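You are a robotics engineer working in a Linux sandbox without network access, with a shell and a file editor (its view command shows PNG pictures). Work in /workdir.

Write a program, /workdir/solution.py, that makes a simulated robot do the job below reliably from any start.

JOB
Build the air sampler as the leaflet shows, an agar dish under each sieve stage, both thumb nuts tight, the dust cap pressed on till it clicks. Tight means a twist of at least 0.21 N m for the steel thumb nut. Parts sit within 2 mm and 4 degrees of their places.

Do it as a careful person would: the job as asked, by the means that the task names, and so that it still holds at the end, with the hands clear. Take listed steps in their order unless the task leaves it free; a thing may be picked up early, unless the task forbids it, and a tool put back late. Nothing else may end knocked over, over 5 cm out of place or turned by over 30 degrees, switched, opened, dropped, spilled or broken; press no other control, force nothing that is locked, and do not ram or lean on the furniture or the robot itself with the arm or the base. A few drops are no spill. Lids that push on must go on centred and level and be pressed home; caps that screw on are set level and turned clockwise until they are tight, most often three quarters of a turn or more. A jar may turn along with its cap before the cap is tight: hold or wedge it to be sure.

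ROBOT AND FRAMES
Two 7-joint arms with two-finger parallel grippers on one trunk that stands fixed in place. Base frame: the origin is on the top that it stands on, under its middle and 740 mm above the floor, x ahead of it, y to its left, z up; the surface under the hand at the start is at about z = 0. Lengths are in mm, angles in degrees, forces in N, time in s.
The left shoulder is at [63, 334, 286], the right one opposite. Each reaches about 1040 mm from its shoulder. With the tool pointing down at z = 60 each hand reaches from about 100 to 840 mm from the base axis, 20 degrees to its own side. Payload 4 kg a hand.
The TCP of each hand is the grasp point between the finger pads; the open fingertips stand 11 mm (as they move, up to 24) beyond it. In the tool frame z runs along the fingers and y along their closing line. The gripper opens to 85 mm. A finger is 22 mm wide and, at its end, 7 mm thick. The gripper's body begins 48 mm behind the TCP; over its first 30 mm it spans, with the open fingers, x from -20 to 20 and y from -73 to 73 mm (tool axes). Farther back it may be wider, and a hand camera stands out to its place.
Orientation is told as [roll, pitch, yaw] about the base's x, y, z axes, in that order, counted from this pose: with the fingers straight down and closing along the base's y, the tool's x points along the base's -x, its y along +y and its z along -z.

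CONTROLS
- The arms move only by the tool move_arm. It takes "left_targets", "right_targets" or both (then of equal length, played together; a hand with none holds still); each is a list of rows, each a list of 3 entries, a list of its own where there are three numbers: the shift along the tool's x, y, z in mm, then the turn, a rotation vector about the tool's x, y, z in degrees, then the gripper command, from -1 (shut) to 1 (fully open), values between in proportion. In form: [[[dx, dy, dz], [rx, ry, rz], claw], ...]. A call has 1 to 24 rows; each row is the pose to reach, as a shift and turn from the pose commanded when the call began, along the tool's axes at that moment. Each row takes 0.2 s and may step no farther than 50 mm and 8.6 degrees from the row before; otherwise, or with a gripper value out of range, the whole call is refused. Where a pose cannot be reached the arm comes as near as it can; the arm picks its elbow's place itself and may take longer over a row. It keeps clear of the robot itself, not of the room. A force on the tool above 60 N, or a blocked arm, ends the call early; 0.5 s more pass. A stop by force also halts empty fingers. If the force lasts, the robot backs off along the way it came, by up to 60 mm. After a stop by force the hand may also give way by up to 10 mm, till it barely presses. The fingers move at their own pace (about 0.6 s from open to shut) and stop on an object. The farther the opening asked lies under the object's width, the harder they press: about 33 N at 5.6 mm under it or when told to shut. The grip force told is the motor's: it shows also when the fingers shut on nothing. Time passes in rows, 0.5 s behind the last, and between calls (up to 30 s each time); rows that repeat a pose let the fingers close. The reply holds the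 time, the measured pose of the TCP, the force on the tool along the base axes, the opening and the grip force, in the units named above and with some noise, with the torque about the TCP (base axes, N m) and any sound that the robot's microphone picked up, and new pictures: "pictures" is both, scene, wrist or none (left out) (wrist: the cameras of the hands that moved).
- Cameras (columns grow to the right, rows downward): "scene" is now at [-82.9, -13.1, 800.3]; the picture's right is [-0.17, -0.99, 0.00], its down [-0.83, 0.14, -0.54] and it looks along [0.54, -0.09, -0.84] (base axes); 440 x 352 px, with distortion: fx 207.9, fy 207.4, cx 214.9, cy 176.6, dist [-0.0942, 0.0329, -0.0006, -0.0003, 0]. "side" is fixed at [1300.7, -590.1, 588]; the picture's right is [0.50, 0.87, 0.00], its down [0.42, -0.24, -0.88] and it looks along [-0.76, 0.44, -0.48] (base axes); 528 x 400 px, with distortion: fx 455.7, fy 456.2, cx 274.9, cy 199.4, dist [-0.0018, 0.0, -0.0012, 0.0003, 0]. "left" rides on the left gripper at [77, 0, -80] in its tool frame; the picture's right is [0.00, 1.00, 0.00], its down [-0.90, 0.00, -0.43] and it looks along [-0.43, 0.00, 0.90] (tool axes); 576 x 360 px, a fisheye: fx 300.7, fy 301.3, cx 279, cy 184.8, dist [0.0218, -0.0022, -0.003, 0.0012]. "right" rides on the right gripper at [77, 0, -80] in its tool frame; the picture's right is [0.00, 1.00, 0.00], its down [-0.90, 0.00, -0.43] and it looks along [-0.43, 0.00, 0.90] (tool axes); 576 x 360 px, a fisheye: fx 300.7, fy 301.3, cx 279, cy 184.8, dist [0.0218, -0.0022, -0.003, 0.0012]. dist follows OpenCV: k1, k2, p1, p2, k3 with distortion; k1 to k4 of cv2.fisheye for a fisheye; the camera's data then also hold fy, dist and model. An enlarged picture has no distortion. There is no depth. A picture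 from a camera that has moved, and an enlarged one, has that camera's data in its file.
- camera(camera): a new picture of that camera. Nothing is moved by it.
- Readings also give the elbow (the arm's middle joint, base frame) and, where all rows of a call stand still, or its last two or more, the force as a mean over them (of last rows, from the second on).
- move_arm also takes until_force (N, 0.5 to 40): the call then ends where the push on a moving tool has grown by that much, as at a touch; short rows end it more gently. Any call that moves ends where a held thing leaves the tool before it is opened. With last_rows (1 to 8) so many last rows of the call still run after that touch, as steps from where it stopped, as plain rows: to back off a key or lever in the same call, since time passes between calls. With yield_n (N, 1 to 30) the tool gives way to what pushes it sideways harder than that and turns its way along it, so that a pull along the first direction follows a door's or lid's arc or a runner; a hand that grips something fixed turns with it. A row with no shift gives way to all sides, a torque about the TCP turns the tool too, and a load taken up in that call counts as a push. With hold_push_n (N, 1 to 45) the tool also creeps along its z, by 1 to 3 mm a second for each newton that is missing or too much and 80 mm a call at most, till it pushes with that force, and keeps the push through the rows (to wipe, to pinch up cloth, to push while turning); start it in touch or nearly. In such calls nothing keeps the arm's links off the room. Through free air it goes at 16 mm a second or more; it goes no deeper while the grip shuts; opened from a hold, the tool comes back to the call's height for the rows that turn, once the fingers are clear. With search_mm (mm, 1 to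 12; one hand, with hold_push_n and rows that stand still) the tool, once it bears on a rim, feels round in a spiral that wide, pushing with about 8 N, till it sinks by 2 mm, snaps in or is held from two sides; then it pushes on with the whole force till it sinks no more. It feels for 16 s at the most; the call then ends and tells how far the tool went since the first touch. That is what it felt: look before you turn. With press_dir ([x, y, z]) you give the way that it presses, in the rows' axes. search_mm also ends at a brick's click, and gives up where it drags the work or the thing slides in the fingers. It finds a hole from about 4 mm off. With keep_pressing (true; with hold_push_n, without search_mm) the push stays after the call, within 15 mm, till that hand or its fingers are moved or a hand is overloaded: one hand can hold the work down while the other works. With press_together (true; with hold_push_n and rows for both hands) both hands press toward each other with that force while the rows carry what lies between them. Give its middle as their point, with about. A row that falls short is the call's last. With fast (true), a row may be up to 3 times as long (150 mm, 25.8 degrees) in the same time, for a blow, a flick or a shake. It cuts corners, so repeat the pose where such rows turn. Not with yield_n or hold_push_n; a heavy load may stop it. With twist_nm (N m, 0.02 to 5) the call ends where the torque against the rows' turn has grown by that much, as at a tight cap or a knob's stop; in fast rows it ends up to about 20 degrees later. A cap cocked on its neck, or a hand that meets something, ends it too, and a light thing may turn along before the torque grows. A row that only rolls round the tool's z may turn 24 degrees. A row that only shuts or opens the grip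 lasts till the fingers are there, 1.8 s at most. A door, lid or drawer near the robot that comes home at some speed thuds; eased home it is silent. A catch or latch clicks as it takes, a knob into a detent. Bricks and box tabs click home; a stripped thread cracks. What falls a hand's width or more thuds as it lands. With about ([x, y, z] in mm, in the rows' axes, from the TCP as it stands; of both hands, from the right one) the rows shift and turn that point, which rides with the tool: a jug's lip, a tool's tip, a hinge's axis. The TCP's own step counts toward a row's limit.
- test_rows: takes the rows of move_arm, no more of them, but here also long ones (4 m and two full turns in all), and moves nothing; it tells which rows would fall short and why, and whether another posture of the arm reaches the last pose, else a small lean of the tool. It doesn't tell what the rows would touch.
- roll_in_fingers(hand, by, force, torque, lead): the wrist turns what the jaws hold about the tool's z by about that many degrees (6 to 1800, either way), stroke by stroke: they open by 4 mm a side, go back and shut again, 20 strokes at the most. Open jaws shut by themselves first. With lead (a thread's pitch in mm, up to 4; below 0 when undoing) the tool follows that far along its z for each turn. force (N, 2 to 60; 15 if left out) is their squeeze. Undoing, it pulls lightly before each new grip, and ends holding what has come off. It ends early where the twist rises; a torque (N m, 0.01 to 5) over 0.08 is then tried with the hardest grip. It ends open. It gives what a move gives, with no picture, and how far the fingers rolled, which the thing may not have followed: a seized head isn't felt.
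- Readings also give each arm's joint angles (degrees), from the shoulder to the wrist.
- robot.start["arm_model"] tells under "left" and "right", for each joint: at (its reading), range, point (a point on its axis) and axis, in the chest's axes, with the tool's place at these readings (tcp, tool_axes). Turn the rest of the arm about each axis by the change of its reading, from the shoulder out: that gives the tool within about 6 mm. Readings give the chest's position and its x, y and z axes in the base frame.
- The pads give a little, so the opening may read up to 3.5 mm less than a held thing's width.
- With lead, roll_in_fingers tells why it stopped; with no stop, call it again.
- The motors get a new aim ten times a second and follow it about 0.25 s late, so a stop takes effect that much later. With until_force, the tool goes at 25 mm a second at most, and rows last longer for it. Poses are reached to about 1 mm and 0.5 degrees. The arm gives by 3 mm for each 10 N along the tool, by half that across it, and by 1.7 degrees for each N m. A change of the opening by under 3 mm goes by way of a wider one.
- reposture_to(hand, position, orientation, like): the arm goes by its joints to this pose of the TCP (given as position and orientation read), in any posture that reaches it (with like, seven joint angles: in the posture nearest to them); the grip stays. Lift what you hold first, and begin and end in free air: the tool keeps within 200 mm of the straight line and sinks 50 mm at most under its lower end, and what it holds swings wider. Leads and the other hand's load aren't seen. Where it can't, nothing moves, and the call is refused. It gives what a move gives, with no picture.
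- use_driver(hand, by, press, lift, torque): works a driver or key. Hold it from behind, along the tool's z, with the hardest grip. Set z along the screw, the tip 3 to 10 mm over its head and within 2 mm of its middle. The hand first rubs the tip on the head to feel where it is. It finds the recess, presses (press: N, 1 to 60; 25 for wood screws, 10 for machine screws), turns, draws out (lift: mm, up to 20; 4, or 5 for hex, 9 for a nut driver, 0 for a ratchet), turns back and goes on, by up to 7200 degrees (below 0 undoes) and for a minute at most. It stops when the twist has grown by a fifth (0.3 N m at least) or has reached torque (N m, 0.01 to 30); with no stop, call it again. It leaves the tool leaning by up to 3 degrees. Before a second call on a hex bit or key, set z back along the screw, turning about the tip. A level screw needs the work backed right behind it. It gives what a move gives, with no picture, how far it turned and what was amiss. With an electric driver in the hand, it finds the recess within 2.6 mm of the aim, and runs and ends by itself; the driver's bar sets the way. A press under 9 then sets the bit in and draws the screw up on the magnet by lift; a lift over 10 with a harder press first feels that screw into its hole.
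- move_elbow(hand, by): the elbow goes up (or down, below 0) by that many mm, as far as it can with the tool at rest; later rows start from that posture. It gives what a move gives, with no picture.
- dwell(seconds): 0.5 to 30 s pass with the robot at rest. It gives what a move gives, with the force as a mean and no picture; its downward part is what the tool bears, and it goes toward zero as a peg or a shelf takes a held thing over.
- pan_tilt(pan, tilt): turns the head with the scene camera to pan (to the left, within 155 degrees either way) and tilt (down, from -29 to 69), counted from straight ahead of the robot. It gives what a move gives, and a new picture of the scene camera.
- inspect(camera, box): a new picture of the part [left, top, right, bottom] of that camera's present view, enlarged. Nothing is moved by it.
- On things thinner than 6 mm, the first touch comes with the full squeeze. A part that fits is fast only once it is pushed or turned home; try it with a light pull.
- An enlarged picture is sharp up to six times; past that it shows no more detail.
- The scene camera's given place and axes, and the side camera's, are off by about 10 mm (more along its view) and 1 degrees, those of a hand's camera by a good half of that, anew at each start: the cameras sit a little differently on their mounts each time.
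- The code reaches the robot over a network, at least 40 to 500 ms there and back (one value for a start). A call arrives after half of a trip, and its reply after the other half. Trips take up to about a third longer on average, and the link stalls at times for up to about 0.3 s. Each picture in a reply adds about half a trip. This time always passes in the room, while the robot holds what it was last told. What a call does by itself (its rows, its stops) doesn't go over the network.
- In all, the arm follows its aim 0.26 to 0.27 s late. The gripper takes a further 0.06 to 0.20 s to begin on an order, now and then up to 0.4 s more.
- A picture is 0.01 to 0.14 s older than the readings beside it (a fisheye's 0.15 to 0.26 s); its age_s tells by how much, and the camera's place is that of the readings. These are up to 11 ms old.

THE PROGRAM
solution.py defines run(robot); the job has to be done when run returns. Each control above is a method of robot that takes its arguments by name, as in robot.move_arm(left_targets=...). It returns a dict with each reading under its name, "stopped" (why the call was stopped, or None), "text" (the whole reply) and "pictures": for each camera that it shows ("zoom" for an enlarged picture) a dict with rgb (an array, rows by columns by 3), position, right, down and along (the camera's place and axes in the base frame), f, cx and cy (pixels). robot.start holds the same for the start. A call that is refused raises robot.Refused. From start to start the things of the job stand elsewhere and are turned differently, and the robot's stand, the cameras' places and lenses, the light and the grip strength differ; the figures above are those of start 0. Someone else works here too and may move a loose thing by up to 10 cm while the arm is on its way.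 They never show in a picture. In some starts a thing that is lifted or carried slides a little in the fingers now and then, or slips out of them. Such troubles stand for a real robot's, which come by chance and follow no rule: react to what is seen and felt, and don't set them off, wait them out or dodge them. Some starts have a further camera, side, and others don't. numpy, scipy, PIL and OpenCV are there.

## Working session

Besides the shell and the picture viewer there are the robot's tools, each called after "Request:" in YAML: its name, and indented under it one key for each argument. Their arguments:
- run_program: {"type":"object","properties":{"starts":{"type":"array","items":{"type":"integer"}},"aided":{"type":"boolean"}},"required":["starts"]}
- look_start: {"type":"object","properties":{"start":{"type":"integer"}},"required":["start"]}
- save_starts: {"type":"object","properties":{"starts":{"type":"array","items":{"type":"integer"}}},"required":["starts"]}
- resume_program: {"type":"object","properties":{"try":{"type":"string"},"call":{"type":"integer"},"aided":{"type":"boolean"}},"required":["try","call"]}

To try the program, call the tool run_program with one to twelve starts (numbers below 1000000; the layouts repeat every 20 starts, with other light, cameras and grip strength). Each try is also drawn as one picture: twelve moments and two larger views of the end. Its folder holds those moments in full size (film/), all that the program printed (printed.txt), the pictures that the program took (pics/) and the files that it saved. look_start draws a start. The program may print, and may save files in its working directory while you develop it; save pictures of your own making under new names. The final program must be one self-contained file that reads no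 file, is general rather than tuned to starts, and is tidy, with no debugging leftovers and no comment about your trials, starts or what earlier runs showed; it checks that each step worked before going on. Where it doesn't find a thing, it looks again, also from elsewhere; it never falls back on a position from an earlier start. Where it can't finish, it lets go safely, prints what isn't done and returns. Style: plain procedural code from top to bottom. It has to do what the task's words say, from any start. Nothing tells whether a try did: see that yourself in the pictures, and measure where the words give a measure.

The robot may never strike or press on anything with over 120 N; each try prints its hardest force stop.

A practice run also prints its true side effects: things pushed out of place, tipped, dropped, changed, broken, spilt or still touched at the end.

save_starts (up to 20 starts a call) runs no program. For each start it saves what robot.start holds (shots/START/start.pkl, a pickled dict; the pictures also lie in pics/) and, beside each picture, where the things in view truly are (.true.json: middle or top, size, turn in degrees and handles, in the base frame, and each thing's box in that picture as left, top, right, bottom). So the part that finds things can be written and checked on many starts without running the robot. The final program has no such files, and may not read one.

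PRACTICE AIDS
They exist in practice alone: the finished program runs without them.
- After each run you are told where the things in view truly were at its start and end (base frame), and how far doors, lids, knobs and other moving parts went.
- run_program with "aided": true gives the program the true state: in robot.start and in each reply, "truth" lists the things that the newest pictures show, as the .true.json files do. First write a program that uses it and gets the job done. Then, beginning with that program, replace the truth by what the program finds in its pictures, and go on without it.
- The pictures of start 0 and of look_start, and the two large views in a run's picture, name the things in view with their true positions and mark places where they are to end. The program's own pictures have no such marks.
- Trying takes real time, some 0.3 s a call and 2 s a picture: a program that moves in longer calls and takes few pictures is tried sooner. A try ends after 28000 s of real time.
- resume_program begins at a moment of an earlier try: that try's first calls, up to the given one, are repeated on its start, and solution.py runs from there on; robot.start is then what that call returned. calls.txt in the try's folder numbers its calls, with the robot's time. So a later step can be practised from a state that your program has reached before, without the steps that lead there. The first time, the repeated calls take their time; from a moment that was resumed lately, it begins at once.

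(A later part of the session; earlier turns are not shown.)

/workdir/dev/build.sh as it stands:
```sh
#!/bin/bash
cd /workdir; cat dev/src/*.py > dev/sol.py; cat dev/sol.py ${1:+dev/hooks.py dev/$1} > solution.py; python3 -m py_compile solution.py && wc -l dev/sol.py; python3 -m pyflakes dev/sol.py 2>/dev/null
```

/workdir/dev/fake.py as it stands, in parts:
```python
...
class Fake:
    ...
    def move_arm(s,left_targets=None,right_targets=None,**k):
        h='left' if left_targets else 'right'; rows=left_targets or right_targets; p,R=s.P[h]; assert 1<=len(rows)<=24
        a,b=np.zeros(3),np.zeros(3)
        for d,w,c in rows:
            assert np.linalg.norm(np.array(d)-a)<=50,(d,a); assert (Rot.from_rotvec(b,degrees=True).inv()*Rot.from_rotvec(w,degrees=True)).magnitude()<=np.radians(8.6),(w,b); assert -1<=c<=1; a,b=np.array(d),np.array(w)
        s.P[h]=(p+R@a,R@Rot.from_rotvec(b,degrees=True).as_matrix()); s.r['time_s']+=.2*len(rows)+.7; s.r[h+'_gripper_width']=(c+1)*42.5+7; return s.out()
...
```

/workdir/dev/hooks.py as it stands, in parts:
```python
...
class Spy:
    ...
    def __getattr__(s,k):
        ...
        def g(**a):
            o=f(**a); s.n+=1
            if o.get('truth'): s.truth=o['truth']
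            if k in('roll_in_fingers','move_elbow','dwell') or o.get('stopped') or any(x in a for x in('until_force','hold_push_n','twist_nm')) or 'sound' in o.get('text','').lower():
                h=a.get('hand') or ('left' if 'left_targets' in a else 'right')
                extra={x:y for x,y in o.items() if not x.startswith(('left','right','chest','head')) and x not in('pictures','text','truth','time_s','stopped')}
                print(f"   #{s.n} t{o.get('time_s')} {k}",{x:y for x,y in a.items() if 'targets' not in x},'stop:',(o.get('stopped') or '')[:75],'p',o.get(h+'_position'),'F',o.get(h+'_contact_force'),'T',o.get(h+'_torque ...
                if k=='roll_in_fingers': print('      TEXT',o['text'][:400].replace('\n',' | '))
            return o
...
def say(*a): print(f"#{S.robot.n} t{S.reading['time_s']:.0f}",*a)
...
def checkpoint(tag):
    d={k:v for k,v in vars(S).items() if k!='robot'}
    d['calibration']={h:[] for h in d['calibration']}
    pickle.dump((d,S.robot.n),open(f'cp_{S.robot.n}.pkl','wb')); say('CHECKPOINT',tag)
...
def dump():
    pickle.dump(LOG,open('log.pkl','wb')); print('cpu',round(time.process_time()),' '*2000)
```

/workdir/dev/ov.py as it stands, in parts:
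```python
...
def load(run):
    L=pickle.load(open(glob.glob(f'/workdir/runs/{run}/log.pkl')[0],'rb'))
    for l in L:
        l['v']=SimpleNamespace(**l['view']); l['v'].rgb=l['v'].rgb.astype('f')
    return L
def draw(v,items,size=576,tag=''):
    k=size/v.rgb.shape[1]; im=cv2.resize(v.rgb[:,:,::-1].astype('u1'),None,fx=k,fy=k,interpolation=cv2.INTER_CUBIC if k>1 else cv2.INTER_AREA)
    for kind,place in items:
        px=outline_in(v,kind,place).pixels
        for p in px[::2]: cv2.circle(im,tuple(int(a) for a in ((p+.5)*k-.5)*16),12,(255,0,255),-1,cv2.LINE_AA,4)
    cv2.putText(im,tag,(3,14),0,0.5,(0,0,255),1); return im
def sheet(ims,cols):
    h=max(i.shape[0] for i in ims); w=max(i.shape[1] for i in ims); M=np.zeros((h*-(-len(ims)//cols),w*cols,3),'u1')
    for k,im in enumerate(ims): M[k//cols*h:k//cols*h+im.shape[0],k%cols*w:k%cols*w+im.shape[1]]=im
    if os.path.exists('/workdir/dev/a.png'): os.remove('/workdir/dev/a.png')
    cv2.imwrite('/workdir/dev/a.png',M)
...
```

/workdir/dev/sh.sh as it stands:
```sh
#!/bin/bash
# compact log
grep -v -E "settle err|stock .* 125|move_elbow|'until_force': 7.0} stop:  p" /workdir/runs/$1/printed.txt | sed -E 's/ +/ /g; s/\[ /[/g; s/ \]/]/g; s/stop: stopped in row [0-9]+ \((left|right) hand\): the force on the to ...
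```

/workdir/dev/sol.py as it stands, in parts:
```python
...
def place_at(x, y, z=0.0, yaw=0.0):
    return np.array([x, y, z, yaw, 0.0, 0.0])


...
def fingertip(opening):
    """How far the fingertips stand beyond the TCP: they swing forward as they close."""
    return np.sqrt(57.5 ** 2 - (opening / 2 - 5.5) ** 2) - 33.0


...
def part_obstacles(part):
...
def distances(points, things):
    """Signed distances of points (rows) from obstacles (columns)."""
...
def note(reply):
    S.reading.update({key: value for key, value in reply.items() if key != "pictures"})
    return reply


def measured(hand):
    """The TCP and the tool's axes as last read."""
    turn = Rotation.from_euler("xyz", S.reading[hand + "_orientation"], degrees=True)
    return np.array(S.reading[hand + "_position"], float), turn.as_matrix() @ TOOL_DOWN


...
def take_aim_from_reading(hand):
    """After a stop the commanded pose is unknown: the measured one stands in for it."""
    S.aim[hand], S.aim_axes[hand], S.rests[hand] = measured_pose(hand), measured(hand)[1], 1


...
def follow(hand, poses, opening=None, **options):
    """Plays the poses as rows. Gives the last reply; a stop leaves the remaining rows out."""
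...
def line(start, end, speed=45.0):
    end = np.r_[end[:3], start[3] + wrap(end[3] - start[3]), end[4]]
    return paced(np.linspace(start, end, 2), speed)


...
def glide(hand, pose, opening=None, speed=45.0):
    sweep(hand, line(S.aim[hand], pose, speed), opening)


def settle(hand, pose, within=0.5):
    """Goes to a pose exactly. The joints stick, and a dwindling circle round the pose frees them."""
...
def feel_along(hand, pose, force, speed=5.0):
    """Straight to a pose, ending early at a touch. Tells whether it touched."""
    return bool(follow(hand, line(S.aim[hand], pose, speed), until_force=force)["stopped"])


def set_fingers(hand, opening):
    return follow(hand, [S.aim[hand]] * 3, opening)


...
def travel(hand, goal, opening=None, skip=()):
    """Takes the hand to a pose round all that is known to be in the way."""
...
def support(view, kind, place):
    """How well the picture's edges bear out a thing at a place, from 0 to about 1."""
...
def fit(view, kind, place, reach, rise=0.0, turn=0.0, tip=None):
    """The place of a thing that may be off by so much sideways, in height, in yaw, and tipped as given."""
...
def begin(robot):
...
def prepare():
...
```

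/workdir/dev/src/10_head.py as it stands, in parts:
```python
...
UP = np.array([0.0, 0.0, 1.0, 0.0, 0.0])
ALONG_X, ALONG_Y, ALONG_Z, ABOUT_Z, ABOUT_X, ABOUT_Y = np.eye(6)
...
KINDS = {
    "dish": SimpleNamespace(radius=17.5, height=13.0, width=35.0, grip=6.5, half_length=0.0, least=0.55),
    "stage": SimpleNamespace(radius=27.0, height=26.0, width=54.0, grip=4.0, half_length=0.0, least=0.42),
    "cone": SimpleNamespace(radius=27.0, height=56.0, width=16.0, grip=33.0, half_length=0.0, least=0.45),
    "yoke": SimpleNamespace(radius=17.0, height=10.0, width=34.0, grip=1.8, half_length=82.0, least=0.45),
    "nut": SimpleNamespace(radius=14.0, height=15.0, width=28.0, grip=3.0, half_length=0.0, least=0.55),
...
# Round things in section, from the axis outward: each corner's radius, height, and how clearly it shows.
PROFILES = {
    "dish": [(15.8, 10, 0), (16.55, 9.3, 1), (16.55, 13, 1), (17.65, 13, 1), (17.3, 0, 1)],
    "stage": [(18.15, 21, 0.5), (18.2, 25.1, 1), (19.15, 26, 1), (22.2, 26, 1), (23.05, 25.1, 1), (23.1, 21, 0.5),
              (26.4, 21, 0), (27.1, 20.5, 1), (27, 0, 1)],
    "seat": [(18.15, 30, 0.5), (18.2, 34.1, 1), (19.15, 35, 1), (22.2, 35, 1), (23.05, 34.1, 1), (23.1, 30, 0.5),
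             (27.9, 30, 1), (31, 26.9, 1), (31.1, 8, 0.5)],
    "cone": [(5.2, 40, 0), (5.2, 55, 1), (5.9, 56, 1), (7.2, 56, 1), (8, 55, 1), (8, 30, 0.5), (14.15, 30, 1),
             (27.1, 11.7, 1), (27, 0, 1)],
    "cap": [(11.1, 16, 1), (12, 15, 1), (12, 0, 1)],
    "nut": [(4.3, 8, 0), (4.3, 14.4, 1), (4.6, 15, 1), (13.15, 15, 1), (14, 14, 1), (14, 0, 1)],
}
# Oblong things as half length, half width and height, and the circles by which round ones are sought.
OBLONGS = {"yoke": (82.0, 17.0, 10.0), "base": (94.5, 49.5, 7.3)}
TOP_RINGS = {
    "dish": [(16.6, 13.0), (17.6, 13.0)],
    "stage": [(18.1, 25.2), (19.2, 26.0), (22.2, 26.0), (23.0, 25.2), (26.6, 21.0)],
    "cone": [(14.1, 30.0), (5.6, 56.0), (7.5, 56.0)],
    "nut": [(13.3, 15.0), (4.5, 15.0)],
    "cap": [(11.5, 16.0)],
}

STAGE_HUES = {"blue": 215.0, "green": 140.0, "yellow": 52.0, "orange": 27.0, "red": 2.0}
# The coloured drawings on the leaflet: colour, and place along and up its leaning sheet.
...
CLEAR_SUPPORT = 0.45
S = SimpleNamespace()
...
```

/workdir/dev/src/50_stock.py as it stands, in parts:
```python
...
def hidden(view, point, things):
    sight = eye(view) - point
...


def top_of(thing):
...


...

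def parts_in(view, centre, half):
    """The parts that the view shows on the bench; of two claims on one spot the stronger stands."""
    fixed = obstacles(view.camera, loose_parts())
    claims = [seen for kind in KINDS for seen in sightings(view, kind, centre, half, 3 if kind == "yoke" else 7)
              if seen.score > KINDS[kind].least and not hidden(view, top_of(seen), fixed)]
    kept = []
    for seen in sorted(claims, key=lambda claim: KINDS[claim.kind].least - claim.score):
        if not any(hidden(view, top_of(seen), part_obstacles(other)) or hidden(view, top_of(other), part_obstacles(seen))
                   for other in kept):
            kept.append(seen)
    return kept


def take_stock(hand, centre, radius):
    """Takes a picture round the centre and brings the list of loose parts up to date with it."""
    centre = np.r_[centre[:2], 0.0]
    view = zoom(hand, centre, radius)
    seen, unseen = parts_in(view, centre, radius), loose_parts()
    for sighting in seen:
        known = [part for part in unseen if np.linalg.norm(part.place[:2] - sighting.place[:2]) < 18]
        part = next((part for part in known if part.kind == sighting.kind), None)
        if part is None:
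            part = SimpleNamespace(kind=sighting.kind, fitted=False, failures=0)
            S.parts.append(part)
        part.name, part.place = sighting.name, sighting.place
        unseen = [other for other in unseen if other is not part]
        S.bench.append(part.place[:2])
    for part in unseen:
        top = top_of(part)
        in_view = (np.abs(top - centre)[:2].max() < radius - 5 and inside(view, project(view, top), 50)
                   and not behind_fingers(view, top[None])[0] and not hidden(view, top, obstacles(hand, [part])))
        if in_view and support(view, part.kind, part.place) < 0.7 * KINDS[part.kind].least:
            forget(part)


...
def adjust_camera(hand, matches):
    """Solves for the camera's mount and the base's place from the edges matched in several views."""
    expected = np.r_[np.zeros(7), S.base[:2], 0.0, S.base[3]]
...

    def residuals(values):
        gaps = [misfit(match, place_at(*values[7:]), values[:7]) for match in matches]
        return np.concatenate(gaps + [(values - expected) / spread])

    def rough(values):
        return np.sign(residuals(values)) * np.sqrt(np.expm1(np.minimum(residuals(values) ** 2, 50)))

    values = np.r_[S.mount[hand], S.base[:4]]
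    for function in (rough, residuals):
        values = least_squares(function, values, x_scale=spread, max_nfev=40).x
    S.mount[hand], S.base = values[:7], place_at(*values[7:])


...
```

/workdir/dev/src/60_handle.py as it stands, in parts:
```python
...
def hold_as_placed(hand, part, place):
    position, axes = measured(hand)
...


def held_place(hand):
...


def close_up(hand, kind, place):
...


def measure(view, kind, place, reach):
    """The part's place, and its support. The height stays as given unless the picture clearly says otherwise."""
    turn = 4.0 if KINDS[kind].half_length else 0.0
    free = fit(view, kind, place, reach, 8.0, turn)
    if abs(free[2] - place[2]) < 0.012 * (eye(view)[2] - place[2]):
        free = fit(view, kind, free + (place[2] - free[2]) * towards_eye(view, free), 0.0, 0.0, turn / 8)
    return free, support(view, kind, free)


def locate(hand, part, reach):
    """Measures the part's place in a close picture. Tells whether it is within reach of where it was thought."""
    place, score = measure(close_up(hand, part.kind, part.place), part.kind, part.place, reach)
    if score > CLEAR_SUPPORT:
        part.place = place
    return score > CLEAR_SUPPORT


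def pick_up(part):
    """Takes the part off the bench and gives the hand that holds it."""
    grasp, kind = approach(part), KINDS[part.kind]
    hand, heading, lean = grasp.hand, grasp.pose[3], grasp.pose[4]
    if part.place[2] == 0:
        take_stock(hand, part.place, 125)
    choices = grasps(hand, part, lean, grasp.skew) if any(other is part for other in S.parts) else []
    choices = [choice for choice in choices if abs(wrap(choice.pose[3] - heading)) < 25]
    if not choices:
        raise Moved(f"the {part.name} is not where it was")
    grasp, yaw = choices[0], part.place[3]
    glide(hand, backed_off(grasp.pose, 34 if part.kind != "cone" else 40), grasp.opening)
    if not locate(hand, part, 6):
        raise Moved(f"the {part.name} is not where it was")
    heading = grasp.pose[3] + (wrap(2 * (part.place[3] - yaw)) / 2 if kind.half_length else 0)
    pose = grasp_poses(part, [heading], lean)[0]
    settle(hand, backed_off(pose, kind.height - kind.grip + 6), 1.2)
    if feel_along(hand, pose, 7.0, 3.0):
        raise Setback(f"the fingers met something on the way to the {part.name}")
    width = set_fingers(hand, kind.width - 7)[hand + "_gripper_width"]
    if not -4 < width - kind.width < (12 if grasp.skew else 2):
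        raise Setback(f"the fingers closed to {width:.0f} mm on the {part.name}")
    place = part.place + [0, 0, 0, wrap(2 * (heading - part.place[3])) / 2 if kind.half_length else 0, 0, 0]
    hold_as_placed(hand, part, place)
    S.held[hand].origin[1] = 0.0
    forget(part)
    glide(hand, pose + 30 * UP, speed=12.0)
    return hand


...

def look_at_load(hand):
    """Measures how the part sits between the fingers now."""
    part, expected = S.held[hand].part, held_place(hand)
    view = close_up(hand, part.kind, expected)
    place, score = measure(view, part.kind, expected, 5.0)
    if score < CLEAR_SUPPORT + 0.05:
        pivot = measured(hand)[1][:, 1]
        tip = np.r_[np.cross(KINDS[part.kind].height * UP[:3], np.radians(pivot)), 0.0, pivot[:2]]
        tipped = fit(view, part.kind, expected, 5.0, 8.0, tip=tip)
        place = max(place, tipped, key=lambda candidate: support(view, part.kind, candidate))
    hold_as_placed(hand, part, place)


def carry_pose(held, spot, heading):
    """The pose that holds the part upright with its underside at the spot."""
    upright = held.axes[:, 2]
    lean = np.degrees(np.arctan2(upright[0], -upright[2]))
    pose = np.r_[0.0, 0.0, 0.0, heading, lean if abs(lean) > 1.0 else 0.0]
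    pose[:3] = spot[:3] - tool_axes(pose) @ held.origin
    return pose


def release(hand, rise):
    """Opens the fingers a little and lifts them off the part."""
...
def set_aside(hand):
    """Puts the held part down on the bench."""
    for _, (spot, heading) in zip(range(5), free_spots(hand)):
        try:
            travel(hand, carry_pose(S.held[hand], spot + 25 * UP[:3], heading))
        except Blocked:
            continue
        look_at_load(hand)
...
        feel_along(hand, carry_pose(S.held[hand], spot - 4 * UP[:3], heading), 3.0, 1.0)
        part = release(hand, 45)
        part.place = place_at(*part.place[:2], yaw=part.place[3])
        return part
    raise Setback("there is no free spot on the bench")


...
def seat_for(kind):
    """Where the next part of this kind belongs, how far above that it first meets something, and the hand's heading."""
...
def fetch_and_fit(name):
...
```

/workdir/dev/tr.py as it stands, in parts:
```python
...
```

```bash
cd /workdir/dev; python3 - <<'E'
s=open('src/10_head.py').read()
a=s.index('PROFILES = {'); b=s.index('STAGE_HUES =')
s=s[:a]+'''PROFILES = {
    "dish": [(15.8, 10, 0), (16.4, 9.2, 1), (16.47, 12.8, 1), (17.5, 12.8, 1), (17.47, 0.4, 1)],
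    "stage": [(18.06, 21, 0.5), (18.06, 25, 1), (19, 26, 1), (21.8, 26, 1), (22.8, 25, 1), (22.8, 21, 0.5),
              (26.2, 21, 0), (26.7, 20.5, 1), (26.7, 0, 1)],
    "seat": [(18.06, 30, 0.5), (18.06, 33.9, 1), (19, 35, 1), (21.9, 35.1, 1), (22.9, 34.1, 1), (22.9, 30, 0.5),
             (27.7, 30.2, 1), (30.8, 26.8, 1), (30.8, 8, 0.5)],
    "cone": [(5.15, 40, 0), (5.15, 55, 1), (5.85, 56, 1), (7.1, 56, 1), (7.9, 55, 1), (7.9, 30, 0.5), (14, 30, 1),
             (26.75, 11.7, 1), (26.7, 0, 1)],
    "cap": [(11, 16, 1), (11.9, 15, 1), (11.9, 0, 1)],
    "nut": [(4.25, 8, 0), (4.25, 14.4, 1), (4.55, 15, 1), (13, 15, 1), (13.85, 14, 1), (13.85, 0, 1)],
}
# Oblong things as half length, half width and height, and the circles by which round ones are sought.
OBLONGS = {"yoke": (82.0, 17.0, 10.0), "base": (94.45, 49.45, 7.0)}
TOP_RINGS = {
    "dish": [(16.5, 13.0), (17.5, 13.0)],
    "stage": [(18.1, 25.0), (19.0, 26.0), (21.8, 26.0), (22.8, 25.0), (26.5, 21.0)],
    "cone": [(14.0, 30.0), (5.5, 56.0), (7.5, 56.0)],
    "nut": [(13.2, 15.0), (4.5, 15.0)],
    "cap": [(11.4, 16.0)],
}

'''+s[b:]
open('src/10_head.py','w').write(s)

s=open('src/50_stock.py').read()
s=s.replace('''    expected = np.r_[np.zeros(7), S.base[:2], 0.0, S.base[3]]
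    spread = np.array([8, 8, 8, 1, 1, 1, 0.3, 30, 30, 0.3, 5])''','''    expected = np.r_[np.zeros(7), S.base[:2], 0.0, S.base[3]]
    spread = np.array([8, 8, 8, 1, 1, 1, 0.3, 30, 30, 0.05, 5])''')
s=s.replace('''def parts_in(''','''def overlap(one, other):
    """Whether two things would stand in one another."""
    return any(distances(top_of(a)[None] * [1, 1, 0], np.array(part_obstacles(b))).min() < 0.6 * KINDS[a.kind].radius
               for a, b in ((one, other), (other, one)))


def parts_in(''')
s=s.replace('''        if not any(hidden(view, top_of(seen), part_obstacles(other)) or hidden(view, top_of(other), part_obstacles(seen))
                   for other in kept):''','''        if not any(overlap(seen, other) or hidden(view, top_of(seen), part_obstacles(other))
                   or hidden(view, top_of(other), part_obstacles(seen)) for other in kept):''')
a=s.index('        known = [part for part in unseen'); b=s.index('        if part is None:')
s=s[:a]+'''        part = next((part for part in unseen if part.kind == sighting.kind and overlap(part, sighting)), None)
'''+s[b:]
s=s.replace('''        if in_view and support(view, part.kind, part.place) < 0.7 * KINDS[part.kind].least:
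''','''        gone = in_view and support(view, part.kind, part.place) < 0.7 * KINDS[part.kind].least
        if gone or any(overlap(part, sighting) for sighting in seen):
''')
open('src/50_stock.py','w').write(s)

s=open('src/60_handle.py').read()
a=s.index('def measure(view'); b=s.index('def pick_up')
s=s[:a]+'''def locate(hand, part, reach):
    """Measures the part's place in a close picture. Tells whether it is within reach of where it was thought."""
    view = close_up(hand, part.kind, part.place)
    place = fit(view, part.kind, part.place, reach, turn=4.0 * (part.kind in OBLONGS))
    found = support(view, part.kind, place) > CLEAR_SUPPORT
    if found:
        part.place = place
    return found


'''+s[b:]
a=s.index('def look_at_load'); b=s.index('def carry_pose')
s=s[:a]+'''def look_at_load(hand):
    """Measures how the part sits between the fingers. It is taken to have slid or tipped only if that fits clearly better."""
    kind, expected, pivot = S.held[hand].part.kind, held_place(hand), measured(hand)[1][:, 1]
    view, turn = close_up(hand, kind, expected), 3.0 * (kind in OBLONGS)
    tip = np.r_[np.cross(KINDS[kind].height * UP[:3], np.radians(pivot)), 0.0, pivot[:2]]
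    place = fit(view, kind, expected, 2.5, turn=turn)
    place = better_of(view, kind, place, fit(view, kind, expected - 2 * ALONG_Z, 6.0, 6.0, turn / 3))
    if support(view, kind, place) < CLEAR_SUPPORT + 0.1:
        place = better_of(view, kind, place, fit(view, kind, expected - 2 * ALONG_Z, 5.0, 6.0, tip=tip))
    hold_as_placed(hand, S.held[hand].part, place)


def better_of(view, kind, plain, other):
    return other if support(view, kind, other) > support(view, kind, plain) + 0.04 else plain


'''+s[b:]
s=s.replace('''            travel(hand, carry_pose(S.held[hand], spot + 25 * UP[:3], heading))''','''            travel(hand, carry_pose(S.held[hand], spot + 16 * UP[:3], heading))''')
s=s.replace('''        look_at_load(hand)
        glide(hand, carry_pose(S.held[hand], spot + 6 * UP[:3], heading), speed=10.0)
        feel_along(hand, carry_pose(S.held[hand], spot - 4 * UP[:3], heading), 3.0, 1.0)
''','''        feel_along(hand, carry_pose(S.held[hand], spot - 8 * UP[:3], heading), 3.0, 2.0)
''')
open('src/60_handle.py','w').write(s)
s=open('hooks.py').read()
s=s.replace("if not x.startswith(('left','right','chest','head'))","if not x.startswith(('left','right','chest','head','stopped'))")
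open('hooks.py','w').write(s)
E
cat > t_4.py <<'E'
def words(r): return ' | '.join(l for l in r['text'].split('\n') if not l.startswith(('left','right','chest','head','time')))[:500]
def cap_test(hand):
    part=S.held[hand].part; seat,entry,heading=seat_for('cap')
    travel(hand, carry_pose(S.held[hand], seat + (entry + 12) * UP[:3], heading)); look_at_load(hand); checkpoint('above cap')
    pose=carry_pose(S.held[hand],seat,heading); settle(hand,pose+(entry+2.5)*UP)
    for f in(5.,8.,16.,28.):
        r=follow(hand,line(S.aim[hand],pose-16*UP,1.5),until_force=f); say('CAP',f,held_place(hand)[:3]-seat,words(r))
    look_at_load(hand); say('CAP at',held_place(hand)[:3]-seat)
    release(hand,36); part.fitted=True; part.place[4:]=0; locate(hand,part,4)
    set_fingers(hand,0); top=np.r_[seat[:2],part.place[2]+16+fingertip(0),heading,0]; glide(hand,top+5*UP,speed=8.)
    for f in(3.,35.):
        r=follow(hand,line(S.aim[hand],top-18*UP,1.5),until_force=f); say('PRESS',f,measured(hand)[0][2]-fingertip(0)-16-seat[2],words(r))
    glide(hand,top+30*UP,speed=10.)
def nut_test(hand,k):
    part=S.held[hand].part; seat,entry,heading=seat_for('nut')
    if k==0: heading+=100
    travel(hand, carry_pose(S.held[hand], seat + (entry + 12) * UP[:3], heading)); look_at_load(hand); checkpoint('above nut')
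    pose=carry_pose(S.held[hand],seat,heading); settle(hand,pose+(entry+2.5)*UP)
    r=follow(hand,line(S.aim[hand],pose,0.7),until_force=4.); say('NUT touch',held_place(hand)[:3]-seat)
    if k==0:
        for j in range(2):
            rows=[[[0,0,0],[0,0,15.*(i+1)],S.opening[hand]/42.5-1] for i in range(7)]
            r=note(S.robot.move_arm(**{hand+'_targets':rows},hold_push_n=4.,twist_nm=0.15)); say('NUT turned',held_place(hand)[:3]-seat,words(r))
    for j in range(4):
        r=note(S.robot.roll_in_fingers(hand=hand,by=720 if j==0 else 1800,torque=0.3,lead=1.25)); say('NUT rolled',held_place(hand)[:4]-np.r_[seat,0],words(r))
        close_up(hand,'nut',place_at(*seat))
        if 'twist' in words(r) or 'tight' in words(r) or 'torque' in words(r): break
    take_aim_from_reading(hand); S.opening[hand]=S.reading[hand+'_gripper_width']
    release(hand,36); part.fitted=True; part.place=place_at(*seat); locate(hand,part,4)
_put=put_in_place
def put_in_place(hand):
    k=S.held[hand].part.kind
    if k=='cap': cap_test(hand)
    elif k=='nut': nut_test(hand,sum(p.fitted and p.kind=='nut' for p in S.parts))
    else: _put(hand)
def run(robot):
    try:
        begin(Spy(robot)); prepare(); checkpoint('prepared')
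        for name in ('cone','cap','yoke','nut','nut'):
            for k in range(2):
                try: fetch_and_fit(name); break
                except Moved as e: print(e)
            checkpoint(name)
    except Exception: traceback.print_exc(file=__import__('sys').stdout)
    dump()
E
./build.sh t_4.py; (for i in $(seq 12); do sleep 45; top -b -n1 | sed -n '8,12p'; echo; done > /tmp/top.log 2>&1 &)
```

```text
1407 dev/sol.py
```

Request:
run_program:
  starts: [15,9]
  aided: true

```text
start 15: the program ran to its end; ended at 563 s after 146 calls; force stops 0; side effects: none; picture: runs/014_start15/film.png
truly, at the start (base frame, mm): agar dish middle [290.0, -350.0, 7.0], turned -149.0 degrees; blue sieve stage middle [151.0, -170.0, 13.0], turned -164.0 degrees; agar dish middle [324.0, -187.0, 7.0], turned 41.0 degrees; green sieve stage middle [396.0, 4.0, 13.0], turned 62.0 degrees; agar dish middle [587.0, -362.0, 7.0], turned -125.0 degrees; yellow sieve stage middle [33.0, -165.0, 13.0], turned -19.0 degrees; agar dish middle [365.0, -89.0, 7.0], turned 156.0 degrees; orange sieve stage middle [123.0, -64.0, 13.0], turned 123.0 degrees; agar dish middle [630.0, -211.0, 7.0], turned 39.0 degrees; red sieve stage middle [194.0, -346.0, 13.0], turned -54.0 degrees; inlet cone middle [532.0, -64.0, 28.0], turned 123.0 degrees; black yoke middle [667.0, -106.0, 5.0], turned 154.0 degrees; steel thumb nut middle [764.0, -364.0, 8.0], turned 22.0 degrees; steel thumb nut middle [867.0, -337.0, 8.0], turned -119.0 degrees; white dust cap middle [404.0, -323.0, 8.0], turned -18.0 degrees; sampler leaflet middle [473.0, 201.0, 133.0], turned 14.0 degrees
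truly, at the end (base frame, mm): agar dish middle [290.0, -350.0, 7.0], turned -149.0 degrees; blue sieve stage middle [151.0, -170.0, 13.0], turned -164.0 degrees; agar dish middle [324.0, -187.0, 7.0], turned 41.0 degrees; green sieve stage middle [396.0, 4.0, 13.0], turned 62.0 degrees; agar dish middle [587.0, -362.0, 7.0], turned -125.0 degrees; yellow sieve stage middle [33.0, -165.0, 13.0], turned -19.0 degrees; agar dish middle [365.0, -89.0, 7.0], turned 156.0 degrees; orange sieve stage middle [123.0, -64.0, 13.0], turned 123.0 degrees; agar dish middle [630.0, -211.0, 7.0], turned 39.0 degrees; red sieve stage middle [194.0, -346.0, 13.0], turned -54.0 degrees; inlet cone middle [450.0, -185.0, 58.0], turned 134.0 degrees; black yoke middle [449.0, -185.0, 171.0], turned -179.0 degrees; steel thumb nut middle [515.0, -185.0, 183.0], turned 115.0 degrees; steel thumb nut middle [506.0, -323.0, 8.0], turned -104.0 degrees; white dust cap middle [450.0, -185.0, 82.0], turned 22.0 degrees; sampler leaflet middle [473.0, 201.0, 133.0], turned 14.0 degrees
^^^^^^^^^^^^^^
  File "solution.py", line 494, in travel
    sweep(hand, path, opening)
    ~~~~~^^^^^^^^^^^^^^^^^^^^^
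  File "solution.py", line 394, in sweep
    reply = follow(hand, list(poses) + [poses[-1]], opening)
  File "solution.py", line 371, in follow
    check_hold(hand, reply)
    ~~~~~~~~~~^^^^^^^^^^^^^
  File "solution.py", line 351, in check_hold
    raise Lost(f"the {held.part.name} has slipped out of the fingers")
<run_path>.Lost: the nut has slipped out of the fingers
cpu 89

start 9: the program ran to its end; ended at 1021 s after 251 calls; force stops 0; side effects: none; picture: runs/014_start9/film.png
truly, at the start (base frame, mm): agar dish middle [665.0, -161.0, 7.0], turned 98.0 degrees; blue sieve stage middle [88.0, -197.0, 13.0], turned -100.0 degrees; agar dish middle [915.0, -323.0, 7.0], turned -160.0 degrees; green sieve stage middle [386.0, -186.0, 13.0], turned 43.0 degrees; agar dish middle [620.0, -290.0, 7.0], turned -54.0 degrees; yellow sieve stage middle [238.0, -131.0, 13.0], turned 101.0 degrees; agar dish middle [506.0, -330.0, 7.0], turned 171.0 degrees; orange sieve stage middle [642.0, -87.0, 13.0], turned -161.0 degrees; agar dish middle [504.0, -44.0, 7.0], turned 129.0 degrees; red sieve stage middle [224.0, -246.0, 13.0], turned -162.0 degrees; inlet cone middle [416.0, -300.0, 28.0], turned 147.0 degrees; black yoke middle [910.0, -197.0, 5.0], turned -173.0 degrees; steel thumb nut middle [501.0, -254.0, 8.0], turned -82.0 degrees; steel thumb nut middle [771.0, -355.0, 8.0], turned 79.0 degrees; white dust cap middle [735.0, -43.0, 8.0], turned 178.0 degrees; sampler leaflet middle [634.0, 154.0, 133.0], turned 0.0 degrees
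truly, at the end (base frame, mm): agar dish middle [665.0, -161.0, 7.0], turned 98.0 degrees; blue sieve stage middle [88.0, -197.0, 13.0], turned -100.0 degrees; agar dish middle [915.0, -323.0, 7.0], turned -160.0 degrees; green sieve stage middle [386.0, -186.0, 13.0], turned 43.0 degrees; agar dish middle [620.0, -290.0, 7.0], turned -54.0 degrees; yellow sieve stage middle [238.0, -131.0, 13.0], turned 101.0 degrees; agar dish middle [506.0, -330.0, 7.0], turned 171.0 degrees; orange sieve stage middle [642.0, -87.0, 13.0], turned -161.0 degrees; agar dish middle [504.0, -44.0, 7.0], turned 129.0 degrees; red sieve stage middle [224.0, -246.0, 13.0], turned -162.0 degrees; inlet cone middle [550.0, -185.0, 58.0], turned -174.0 degrees; black yoke middle [550.0, -186.0, 171.0], turned -180.0 degrees; steel thumb nut middle [615.0, -185.0, 183.0], turned 98.0 degrees; steel thumb nut middle [485.0, -185.0, 183.0], turned 73.0 degrees; white dust cap middle [550.0, -185.0, 82.0], turned -173.0 degrees; sampler leaflet middle [634.0, 154.0, 133.0], turned 0.0 degrees
pper_width: 85.1 | left_gripper_force: 0.1 | left_joint angles: [7.0, -3.3, -5.7, 88.5, -0.4, 94.7, 1.2] | left_elbow: [34.9, 337.7, 704.4] | right_position: [484.5, -185.6, 204.7] | right_orientation: [-0.1
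#247 t1018 NUT rolled [   0.93   -0.81    2.61 -162.2 ] fingers rolled: 681.0 | strokes: 6 | stopped: the twist at the wrist rose to the torque asked for
#251 t1020 locate nut False [ 484.53 -184.49  175.      0.  ] sup 0.24 true- [ 0.47 -0.51  0.5   0.  ]
#251 t1020 CHECKPOINT nut
cpu 176
```

```bash
cd /workdir; sed -n '25,36p' /tmp/top.log; dev/sh.sh 014_start15 330 | sed -n '/prepared/,$p' | grep -v -E "TEXT|CHECK"
```

```text
 3397 agent     20   0  675732 254336  60316 R 108.1   6.2   0:35.71 python3.13
    1 root      10 -10   69512  14928   9992 S   0.0   0.4   0:36.01 process_a+
    2 root      20   0       0      0      0 S   0.0   0.0   0:00.00 kthreadd
    3 root      20   0       0      0      0 S   0.0   0.0   0:00.00 pool_work+
    4 root       0 -20       0      0      0 I   0.0   0.0   0:00.00 kworker/R+

 3397 agent     20   0  655252 234040  60316 R  83.5   5.7   0:47.20 python3.13
 3423 agent     20   0    8484   5572   3316 R   4.9   0.1   0:00.01 top
    1 root      10 -10   70008  15384   9992 S   0.0   0.4   0:36.20 process_a+
    2 root      20   0       0      0      0 S   0.0   0.0   0:00.00 kthreadd
    3 root      20   0       0      0      0 S   0.0   0.0   0:00.00 pool_work+

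#41 t143 APPROACH cone right [532. -64. 57. 30. 0.] open 32 skew 0 merit 41.0
#44 t149 locate cone True [532.39 -64.45 0. 0.] sup 0.66 true- [-0.39 0.45 0. 0.]
#48 t157 picked [-1.19 0. 57.79] w 15.8 f 33.9
#50 t162 load [-1.02 0.54 57.79] up [0.3 -0.2] sup 0.5 true- [-0.66 0.07 0.3 0.]
 #52 t172.4 {'uf': 9.0} STOP [450.7, -183.8, 87.9] F [-0.3, -0.6, 0.4] T [-0.01, -0.02, 0.0] w 15.8 
#52 t172 lowered True off [0.19 0.7 0.1] seat [450.16 -185.37 30.]
#55 t175 locate cone True [450.38 -185.02 30. 9.9] sup 0.65 true- [-0.38 0.02 0. 0.]
#56 t179 APPROACH cap right [404. -323. 27. 0. 0.] open 40 skew 0 merit 40.9
#59 t186 locate cap True [404.1 -323.02 0. 0.] sup 0.68 true- [-0.1 0.02 0. 0.]
#63 t194 picked [-0.06 0. 27.2] w 24.2 f 33.1
#65 t197 load [-0.81 0.75 28.15] up [0.38 0.13] sup 0.57 true- [-0.29 0.69 1.25 0.]
 #67 t202.9 {'uf': 5.0} STOP [450.7, -184.5, 102.6] F [-0.1, -0.1, 1.5] T [-0.03, 0.02, -0.01] w 24.2 
#67 t203 CAP 5.0 [0.15 -0.6 0.45] stopped in row 13 (right hand): the force on the tool changed by as much as was asked; the commanded pose now lies on the row's line, as far along as the tool got
 #68 t204.5 {'uf': 8.0} STOP [450.6, -184.4, 102.6] F [-0.4, -0.5, 1.4] T [0.0, 0.03, -0.01] w 24.2 
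#68 t204 CAP 8.0 [0.05 -0.5 0.45] stopped in row 5 (right hand): the force on the tool changed by as much as was asked; the commanded pose now lies on the row's line, as far along as the tool got
 #69 t206.7 {'uf': 16.0} STOP [450.3, -184.5, 101.4] F [-0.7, -0.1, 1.3] T [-0.02, 0.03, 0.05] w 24.2 {'heard': 'snap'}
#69 t207 CAP 16.0 [-0.25 -0.6 -0.75] heard: snap | stopped in row 8 (right hand): the force on the tool changed by as much as was asked; the commanded pose now lies on the row's line, as far along as the tool got
 #70 t209.8 {'uf': 28.0} stop: p [451.7, -183.1, 95.4] F [-4.7, -2.0, 19.1] T [-0.02, 0.13, -0.02] w 24.2 
#70 t210 CAP 28.0 [1.29 0.78 -6.75] 
#71 t210 load [-2.38 0.58 22.56] up [0.38 0.13] sup 0.53 true- [-0.34 0.12 1.16 0.]
#71 t210 CAP at [-0.03 -0.1 -1.16]
#74 t214 locate cap True [450.05 -185.39 72.84 40.5] sup 0.53 true- [-0.05 0.39 1.16 0.]
 #77 t219.4 {'uf': 3.0} STOP [451.0, -184.6, 113.8] F [-0.5, -0.3, 0.5] T [-0.01, 0.04, 0.02] w 0.1 
#77 t219 PRESS 3.0 -0.4363520850167504 stopped in row 6 (right hand): the force on the tool changed by as much as was asked; the commanded pose now lies on the row's line, as far along as the tool got
 #78 t223.0 {'uf': 35.0} STOP [450.8, -184.2, 113.7] F [0.3, -0.6, 2.1] T [-0.02, 0.03, 0.02] w 0.1 
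#78 t223 PRESS 35.0 -0.5363520850167447 stopped in row 14 (right hand): the force on the tool changed by as much as was asked; the commanded pose now lies on the row's line, as far along as the tool got
#80 t230 APPROACH yoke right [668. -106. 25. 334. 0.] open 50 skew 0 merit 38.2
#83 t236 locate yoke True [667.26 -106.65 0. 154.41] sup 0.66 true- [-0.26 0.65 0. -0.41]
#87 t243 picked [0.44 0. 24.3] w 33.8 f 33.7
#89 t248 load [0.48 0.76 24.3] up [-0.1 -0.] sup 0.64 true- [-0.04 0.31 0.8 0.11]
 #92 t260.5 {'uf': 9.0} stop: p [449.8, -184.4, 195.9] F [0.6, 0.3, 2.6] T [-0.04, 0.22, 0.01] w 33.8 
 #93 t262.8 {'uf': 9.0} STOP [449.7, -184.5, 193.0] F [0.3, -0.1, 0.2] T [-0.02, -0.03, 0.01] w 33.8 
 #94 t280.1 {'hold_push_n': 9.0, 'search_mm': 4.0} stop: p [448.5, -185.4, 189.4] F [8.6, -1.1, 4.6] T [-0.01, 0.06, -0.22] w 33.8 {'the right tool went since the first touch': [-1.7, -0.9, -1.7]}
#95 t281 lowered True off [-1.06 -0.81 0.11] seat [450.27 -185.2 165.]
#98 t285 locate yoke True [449.33 -185.44 165. -179.33] sup 0.69 true- [-0.33 0.44 1. 0.33]
#99 t290 APPROACH nut right [764. -364. 28. 0. 8.] open 44 skew 0 merit 40.8
#102 t296 locate nut True [763.98 -363.97 0. 0.] sup 0.49 true- [0.02 -0.03 0.5 0.]
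#109 t314 picked [-3.34 0. 27.5] w 27.6 f 33.2
 #111 t321.3 {'uf': 3.0} STOP [499.2, -349.5, 27.8] F [-0.8, -1.0, 0.7] T [-0.01, -0.01, -0.02] w 27.6 
#114 t327 APPROACH nut right [500. -350. 27. 0. 0.] open 44 skew 0 merit 40.8
#117 t333 locate nut True [500.1 -350.25 0. 0.] sup 0.57 true- [-0.1 0.25 0.5 0.]
#121 t342 picked [0.36 0. 26.8] w 27.4 f 30.1
#124 t348 load [-0.2 -0.62 26.8] up [0.3 -0.1] sup 0.43 true- [0.66 0.56 -0.3 0.]
 #126 t353.5 {'uf': 4.0} STOP [514.9, -185.3, 210.1] F [-0.6, -0.2, -0.2] T [-0.02, 0.01, 0.05] w 27.4 
#126 t354 NUT touch [-0.72 -0.5 8.3]
 #127 t357.0 {'hold_push_n': 4.0, 'twist_nm': 0.15} stop: p [514.9, -185.4, 209.6] F [-4.4, -1.3, 4.1] T [0.03, 0.03, 0.06] w 27.4 
#127 t357 NUT turned [-0.61 0.51 7.8] 
 #128 t360.4 {'hold_push_n': 4.0, 'twist_nm': 0.15} stop: p [514.9, -185.4, 209.3] F [-4.2, -0.8, 3.5] T [0.0, 0.02, 0.02] w 27.4 
#128 t360 NUT turned [0.41 0.08 7.5] 
 #129 t421.1 roll_in_fingers {'hand': 'right', 'by': 720, 'torque': 0.3, 'lead': 1.25} stop: p [514.9, -185.1, 207.7] F [0.2, 0.0, 0.2] T [-0.01, 0.01, 0.02] w 41.4 {'fingers rolled': 720.0, 'strokes': 6}
#129 t421 NUT rolled [0.4 0.28 5.9 -92.5] fingers rolled: 720.0 | strokes: 6
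 #131 t484.3 roll_in_fingers {'hand': 'right', 'by': 1800, 'torque': 0.3, 'lead': 1.25} stop: p [514.7, -184.9, 205.0] F [0.3, -0.5, 0.3] T [0.02, 0.06, -0.01] w 41.4 {'fingers rolled': 820.0, 'strokes': 6}
#131 t484 NUT rolled [-0.41 -0.28 3.2 167.3] fingers rolled: 820.0 | strokes: 6
 #133 t536.1 roll_in_fingers {'hand': 'right', 'by': 1800, 'torque': 0.3, 'lead': 1.25} stop: the twist at the wrist rose to the torque asked for p [514.7, -185.1, 202.7] F [-0.4, 0.0, -0.6] T [-0.01, -0.06, 0.01] w 41.4 {'fingers rolled': 424.0, 'strokes': 5}
#133 t536 NUT rolled [-0.51 0.74 0.9 -21.1] fingers rolled: 424.0 | strokes: 5 | stopped: the twist at the wrist rose to the torque asked for
#137 t540 locate nut True [514.84 -185.33 175. 0.] sup 0.57 true- [0.16 0.33 0.5 0.]
#138 t544 APPROACH nut right [865. -337. 29. 0. 24.] open 44 skew 0 merit 41.0
#141 t549 locate nut True [867.57 -336.69 0. 0.] sup 0.5 true- [-0.57 -0.31 0.5 0.]
#145 t557 picked [-9.23 0. 27.42] w 27.8 f 32.8
 #146 t562.6 {} stop: stopped in row 18 (right hand): the held thing left the tool; the commanded p [496.8, -325.2, 45.4] F [0.0, 0.1, 0.4] T [0.01, 0.01, 0.0] w 21.2 
Traceback (most recent call last):
 File "solution.py", line 1508, in run
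 try: fetch_and_fit(name); break
 ~~~~~~~~~~~~~^^^^^^
 File "solution.py", line 1375, in fetch_and_fit
 hand = pick_up(set_aside(hand))
 ~~~~~~~~~^^^^^^
 File "solution.py", line 1285, in set_aside
 travel(hand, carry_pose(S.held[hand], spot + 16 * UP[:3], heading))
 ~~~~~~^^^^^^^^^^^^^^^^^^^^^^^^^^^^^^^^^^^^^^^^^^^^^^^^^^^^^^^^^^^^^
 File "solution.py", line 494, in travel
 sweep(hand, path, opening)
 ~~~~~^^^^^^^^^^^^^^^^^^^^^
 File "solution.py", line 394, in sweep
 reply = follow(hand, list(poses) + [poses[-1]], opening)
 File "solution.py", line 371, in follow
 check_hold(hand, reply)
 ~~~~~~~~~~^^^^^^^^^^^^^
 File "solution.py", line 351, in check_hold
 raise Lost(f"the {held.part.name} has slipped out of the fingers")
<run_path>.Lost: the nut has slipped out of the fingers
cpu 89 
```

```bash
cd /workdir; dev/sh.sh 014_start9 200 | sed -n '/calib2/p;/prepared/,$p' | grep -v -E "TEXT|CHECK|CAP|PRESS|picked|roll_in"; cat > dev/tmp/e8.py <<'E'
import sys; sys.path.insert(0,'/workdir/dev')
from ov import *
ims=[]
for run in ('014_start15','014_start9'):
  for i,l in enumerate(load(run)):
    if 'kind' in l and (run.endswith('15') or l['kind'] in('nut','yoke')):
        v=l['v']; S.mount['right']=l['mount']
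        ims.append(draw(v,[(l['kind'],l['place'])],380,run[-2:]+' '+str(l['n'])))
print(len(ims)); sheet(ims[:25],5)
E
python3 dev/tmp/e8.py
```

```text
#27 t83 calib2 right 9 [2.26 1.4 -0.15 0.57 0.1 0.25 -0.25] [549.53 -184.4 0.01 0.08]
#81 t298 APPROACH cone right [417. -299. 57. 0. 0.] open 32 skew 0 merit 40.7
#84 t304 locate cone True [415.99 -299.37 0. 0.] sup 0.63 true- [0.01 -0.63 0. 0.]
#90 t317 load [0.64 -0.86 57.34] up [-0.1 0.] sup 0.48 true- [-0.2 -0.69 -0.06 0.]
 #92 t326.7 {'uf': 9.0} STOP [549.5, -185.7, 88.0] F [-0.5, 0.8, -0.2] T [0.02, 0.01, -0.01] w 15.9 
#92 t327 lowered True off [-0.03 -0.31 0.66] seat [549.53 -184.4 30.]
#95 t330 locate cone True [549.4 -184.75 30. 40.2] sup 0.62 true- [0.6 -1.25 0. 0.]
#96 t334 APPROACH cap right [734. -41. 28. 20. 8.] open 40 skew 0 merit 40.8
#99 t340 locate cap True [734.42 -42.41 0. 0.] sup 0.6 true- [0.58 -0.59 0. 0.]
 #105 t355.1 {'uf': 3.0} STOP [401.0, -74.9, 28.1] F [0.6, -0.7, 0.9] T [0.01, 0.0, -0.02] w 23.9 
#108 t361 APPROACH cap right [401. -75. 27. 40. 0.] open 40 skew 0 merit 40.8
#111 t367 locate cap True [400.78 -74.25 0. 0.] sup 0.6 true- [-0.78 -0.75 0. 0.]
#117 t379 load [-1.52 -0.8 26.6] up [-0.2 -0.1] sup 0.5 true- [0.58 -0.14 1.5 0.]
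 #121 t391.3 {'uf': 5.0} STOP [550.9, -185.4, 100.9] F [-0.2, 0.0, 1.4] T [-0.05, 0.02, 0.0] w 23.5 
 #122 t393.0 {'uf': 8.0} STOP [551.0, -185.3, 100.9] F [-0.3, 0.5, 0.3] T [-0.04, 0.02, 0.01] w 23.5 
 #123 t395.4 {'uf': 16.0} STOP [550.7, -184.6, 99.6] F [-2.0, 0.2, 1.5] T [-0.02, -0.01, -0.05] w 23.5 {'heard': 'snap'}
 #124 t398.4 {'uf': 28.0} stop: p [551.5, -184.5, 96.9] F [-5.0, -1.3, 21.9] T [-0.03, 0.13, 0.08] w 23.1 
#125 t398 load [-1.31 -0.81 24.22] up [-0.2 -0.1] sup 0.52 true- [-0.06 -1.3 1.32 0.]
#128 t403 locate cap True [549.23 -185.33 72.68 -0.4] sup 0.57 true- [0.77 -0.67 1.32 0.]
 #131 t407.2 {'uf': 3.0} STOP [549.7, -185.7, 113.7] F [-1.2, 0.9, -0.5] T [-0.03, 0.02, 0.01] w 0.0 
 #132 t411.0 {'uf': 35.0} STOP [549.5, -184.8, 113.6] F [-1.4, -0.2, 1.9] T [-0.04, 0.0, -0.02] w 0.0 
#134 t417 APPROACH yoke right [906. -198. 27. 8. 32.] open 50 skew 0 merit 40.9
#137 t423 locate yoke True [909.14 -196.59 0. 7.33] sup 0.76 true- [0.86 -0.41 0. -0.33]
 #147 t452.5 {'uf': 3.0} STOP [278.7, 23.7, 27.1] F [-0.5, 0.8, -0.7] T [-0.01, 0.06, -0.05] w 34.0 
#150 t459 APPROACH yoke right [275. 26. 25. 149. 0.] open 50 skew 0 merit 35.6
#153 t464 locate yoke True [274.26 26.81 0. 148.78] sup 0.67 true- [0.74 -0.81 0. 0.22]
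#160 t481 load [-1.86 -0.82 26.] up [-0.1 0.1] sup 0.63 true- [1.02 -0.95 1. -0.36]
 #166 t502.9 {'uf': 9.0} stop: p [551.9, -185.6, 197.0] F [0.7, 0.1, -2.3] T [0.02, -0.02, 0.01] w 34.0 
 #167 t505.8 {'uf': 9.0} STOP [551.3, -185.9, 191.0] F [-1.2, -0.6, -0.2] T [-0.01, -0.07, -0.02] w 34.0 
#167 t506 lowered True off [-0.03 -0.51 0.] seat [549.47 -184.57 165.]
#170 t509 locate yoke True [549.39 -184.99 165. 0.19] sup 0.71 true- [0.61 -1.01 1. -0.19]
#172 t517 APPROACH nut right [501. -253. 28. 270. -8.] open 44 skew 0 merit 15.1
#175 t522 locate nut True [501.09 -253.11 0. 0.] sup 0.46 true- [-0.09 -0.89 0.5 0.]
 #182 t540.6 {'uf': 3.0} STOP [398.0, -75.5, 28.3] F [0.0, 0.1, 0.7] T [0.0, 0.01, 0.02] w 27.5 
#185 t546 APPROACH nut right [398. -75. 27. 40. 0.] open 44 skew 0 merit 40.8
#188 t552 locate nut True [399.12 -73.73 0. 0.] sup 0.49 true- [0.88 -0.27 0.5 0.]
#195 t567 load [0.59 0.21 28.1] up [-0.1 -0.2] sup 0.39 true- [0.56 -0.83 0.2 0.]
 #201 t585.4 {'uf': 4.0} STOP [614.8, -185.1, 211.4] F [-0.3, -1.6, 0.5] T [-0.05, 0.05, -0.01] w 27.9 
#201 t585 NUT touch [0.23 -0.2 8.3]
 #202 t588.7 {'hold_push_n': 4.0, 'twist_nm': 0.15} stop: p [614.7, -185.1, 211.0] F [2.0, -2.3, 3.5] T [0.05, 0.07, 0.03] w 27.9 
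#202 t589 NUT turned [0.98 -0.86 7.9] 
 #203 t592.1 {'hold_push_n': 4.0, 'twist_nm': 0.15} stop: p [614.6, -185.3, 210.8] F [2.3, -1.8, 3.2] T [0.01, 0.02, 0.02] w 27.9 
#203 t592 NUT turned [-0.06 -1.67 7.7] 
#204 t650 NUT rolled [0.11 -1.34 5.4 -135.6] fingers rolled: 720.0 | strokes: 5
#206 t711 NUT rolled [-0.6 -0.99 3. 154.61] fingers rolled: 790.0 | strokes: 5
#208 t763 NUT rolled [0.09 -0.76 2.09 -76.7] fingers rolled: 450.0 | strokes: 5 | stopped: the twist at the wrist rose to the torque asked for
#212 t766 locate nut False [614.53 -184.32 175. 0.] sup 0.28 true- [0.47 -0.68 0.5 0.]
#213 t770 APPROACH nut right [771. -353. 28. 0. 8.] open 44 skew 0 merit 40.9
#216 t775 locate nut True [770.53 -354.28 0. 0.] sup 0.5 true- [0.47 -0.72 0.5 0.]
 #224 t796.8 {'uf': 3.0} STOP [399.6, -74.1, 27.7] F [0.8, -0.7, 0.3] T [-0.01, -0.02, 0.01] w 27.3 
#227 t803 APPROACH nut right [400. -74. 27. 40. 0.] open 44 skew 0 merit 40.8
#230 t808 locate nut True [399.66 -72.73 0. 0.] sup 0.49 true- [0.34 -0.27 0.5 0.]
#236 t819 load [-0.49 -0.6 27.1] up [-0.1 0.] sup 0.4 true- [0.46 -0.38 0.7 0.]
 #242 t836.9 {'uf': 4.0} STOP [486.2, -184.7, 211.1] F [0.6, -0.9, -0.8] T [-0.01, -0.04, -0.03] w 27.4 
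#242 t837 NUT touch [1.02 0.16 9.]
#243 t887 NUT rolled [1.12 -1.12 7. 159.1] fingers rolled: 720.0 | strokes: 5
#245 t950 NUT rolled [1. -0.93 5.1 119.3] fingers rolled: 760.0 | strokes: 5
#247 t1018 NUT rolled [0.93 -0.81 2.61 -162.2] fingers rolled: 681.0 | strokes: 6 | stopped: the twist at the wrist rose to the torque asked for
#251 t1020 locate nut False [484.53 -184.49 175. 0.] sup 0.24 true- [0.47 -0.51 0.5 0.]
cpu 176 
27
```

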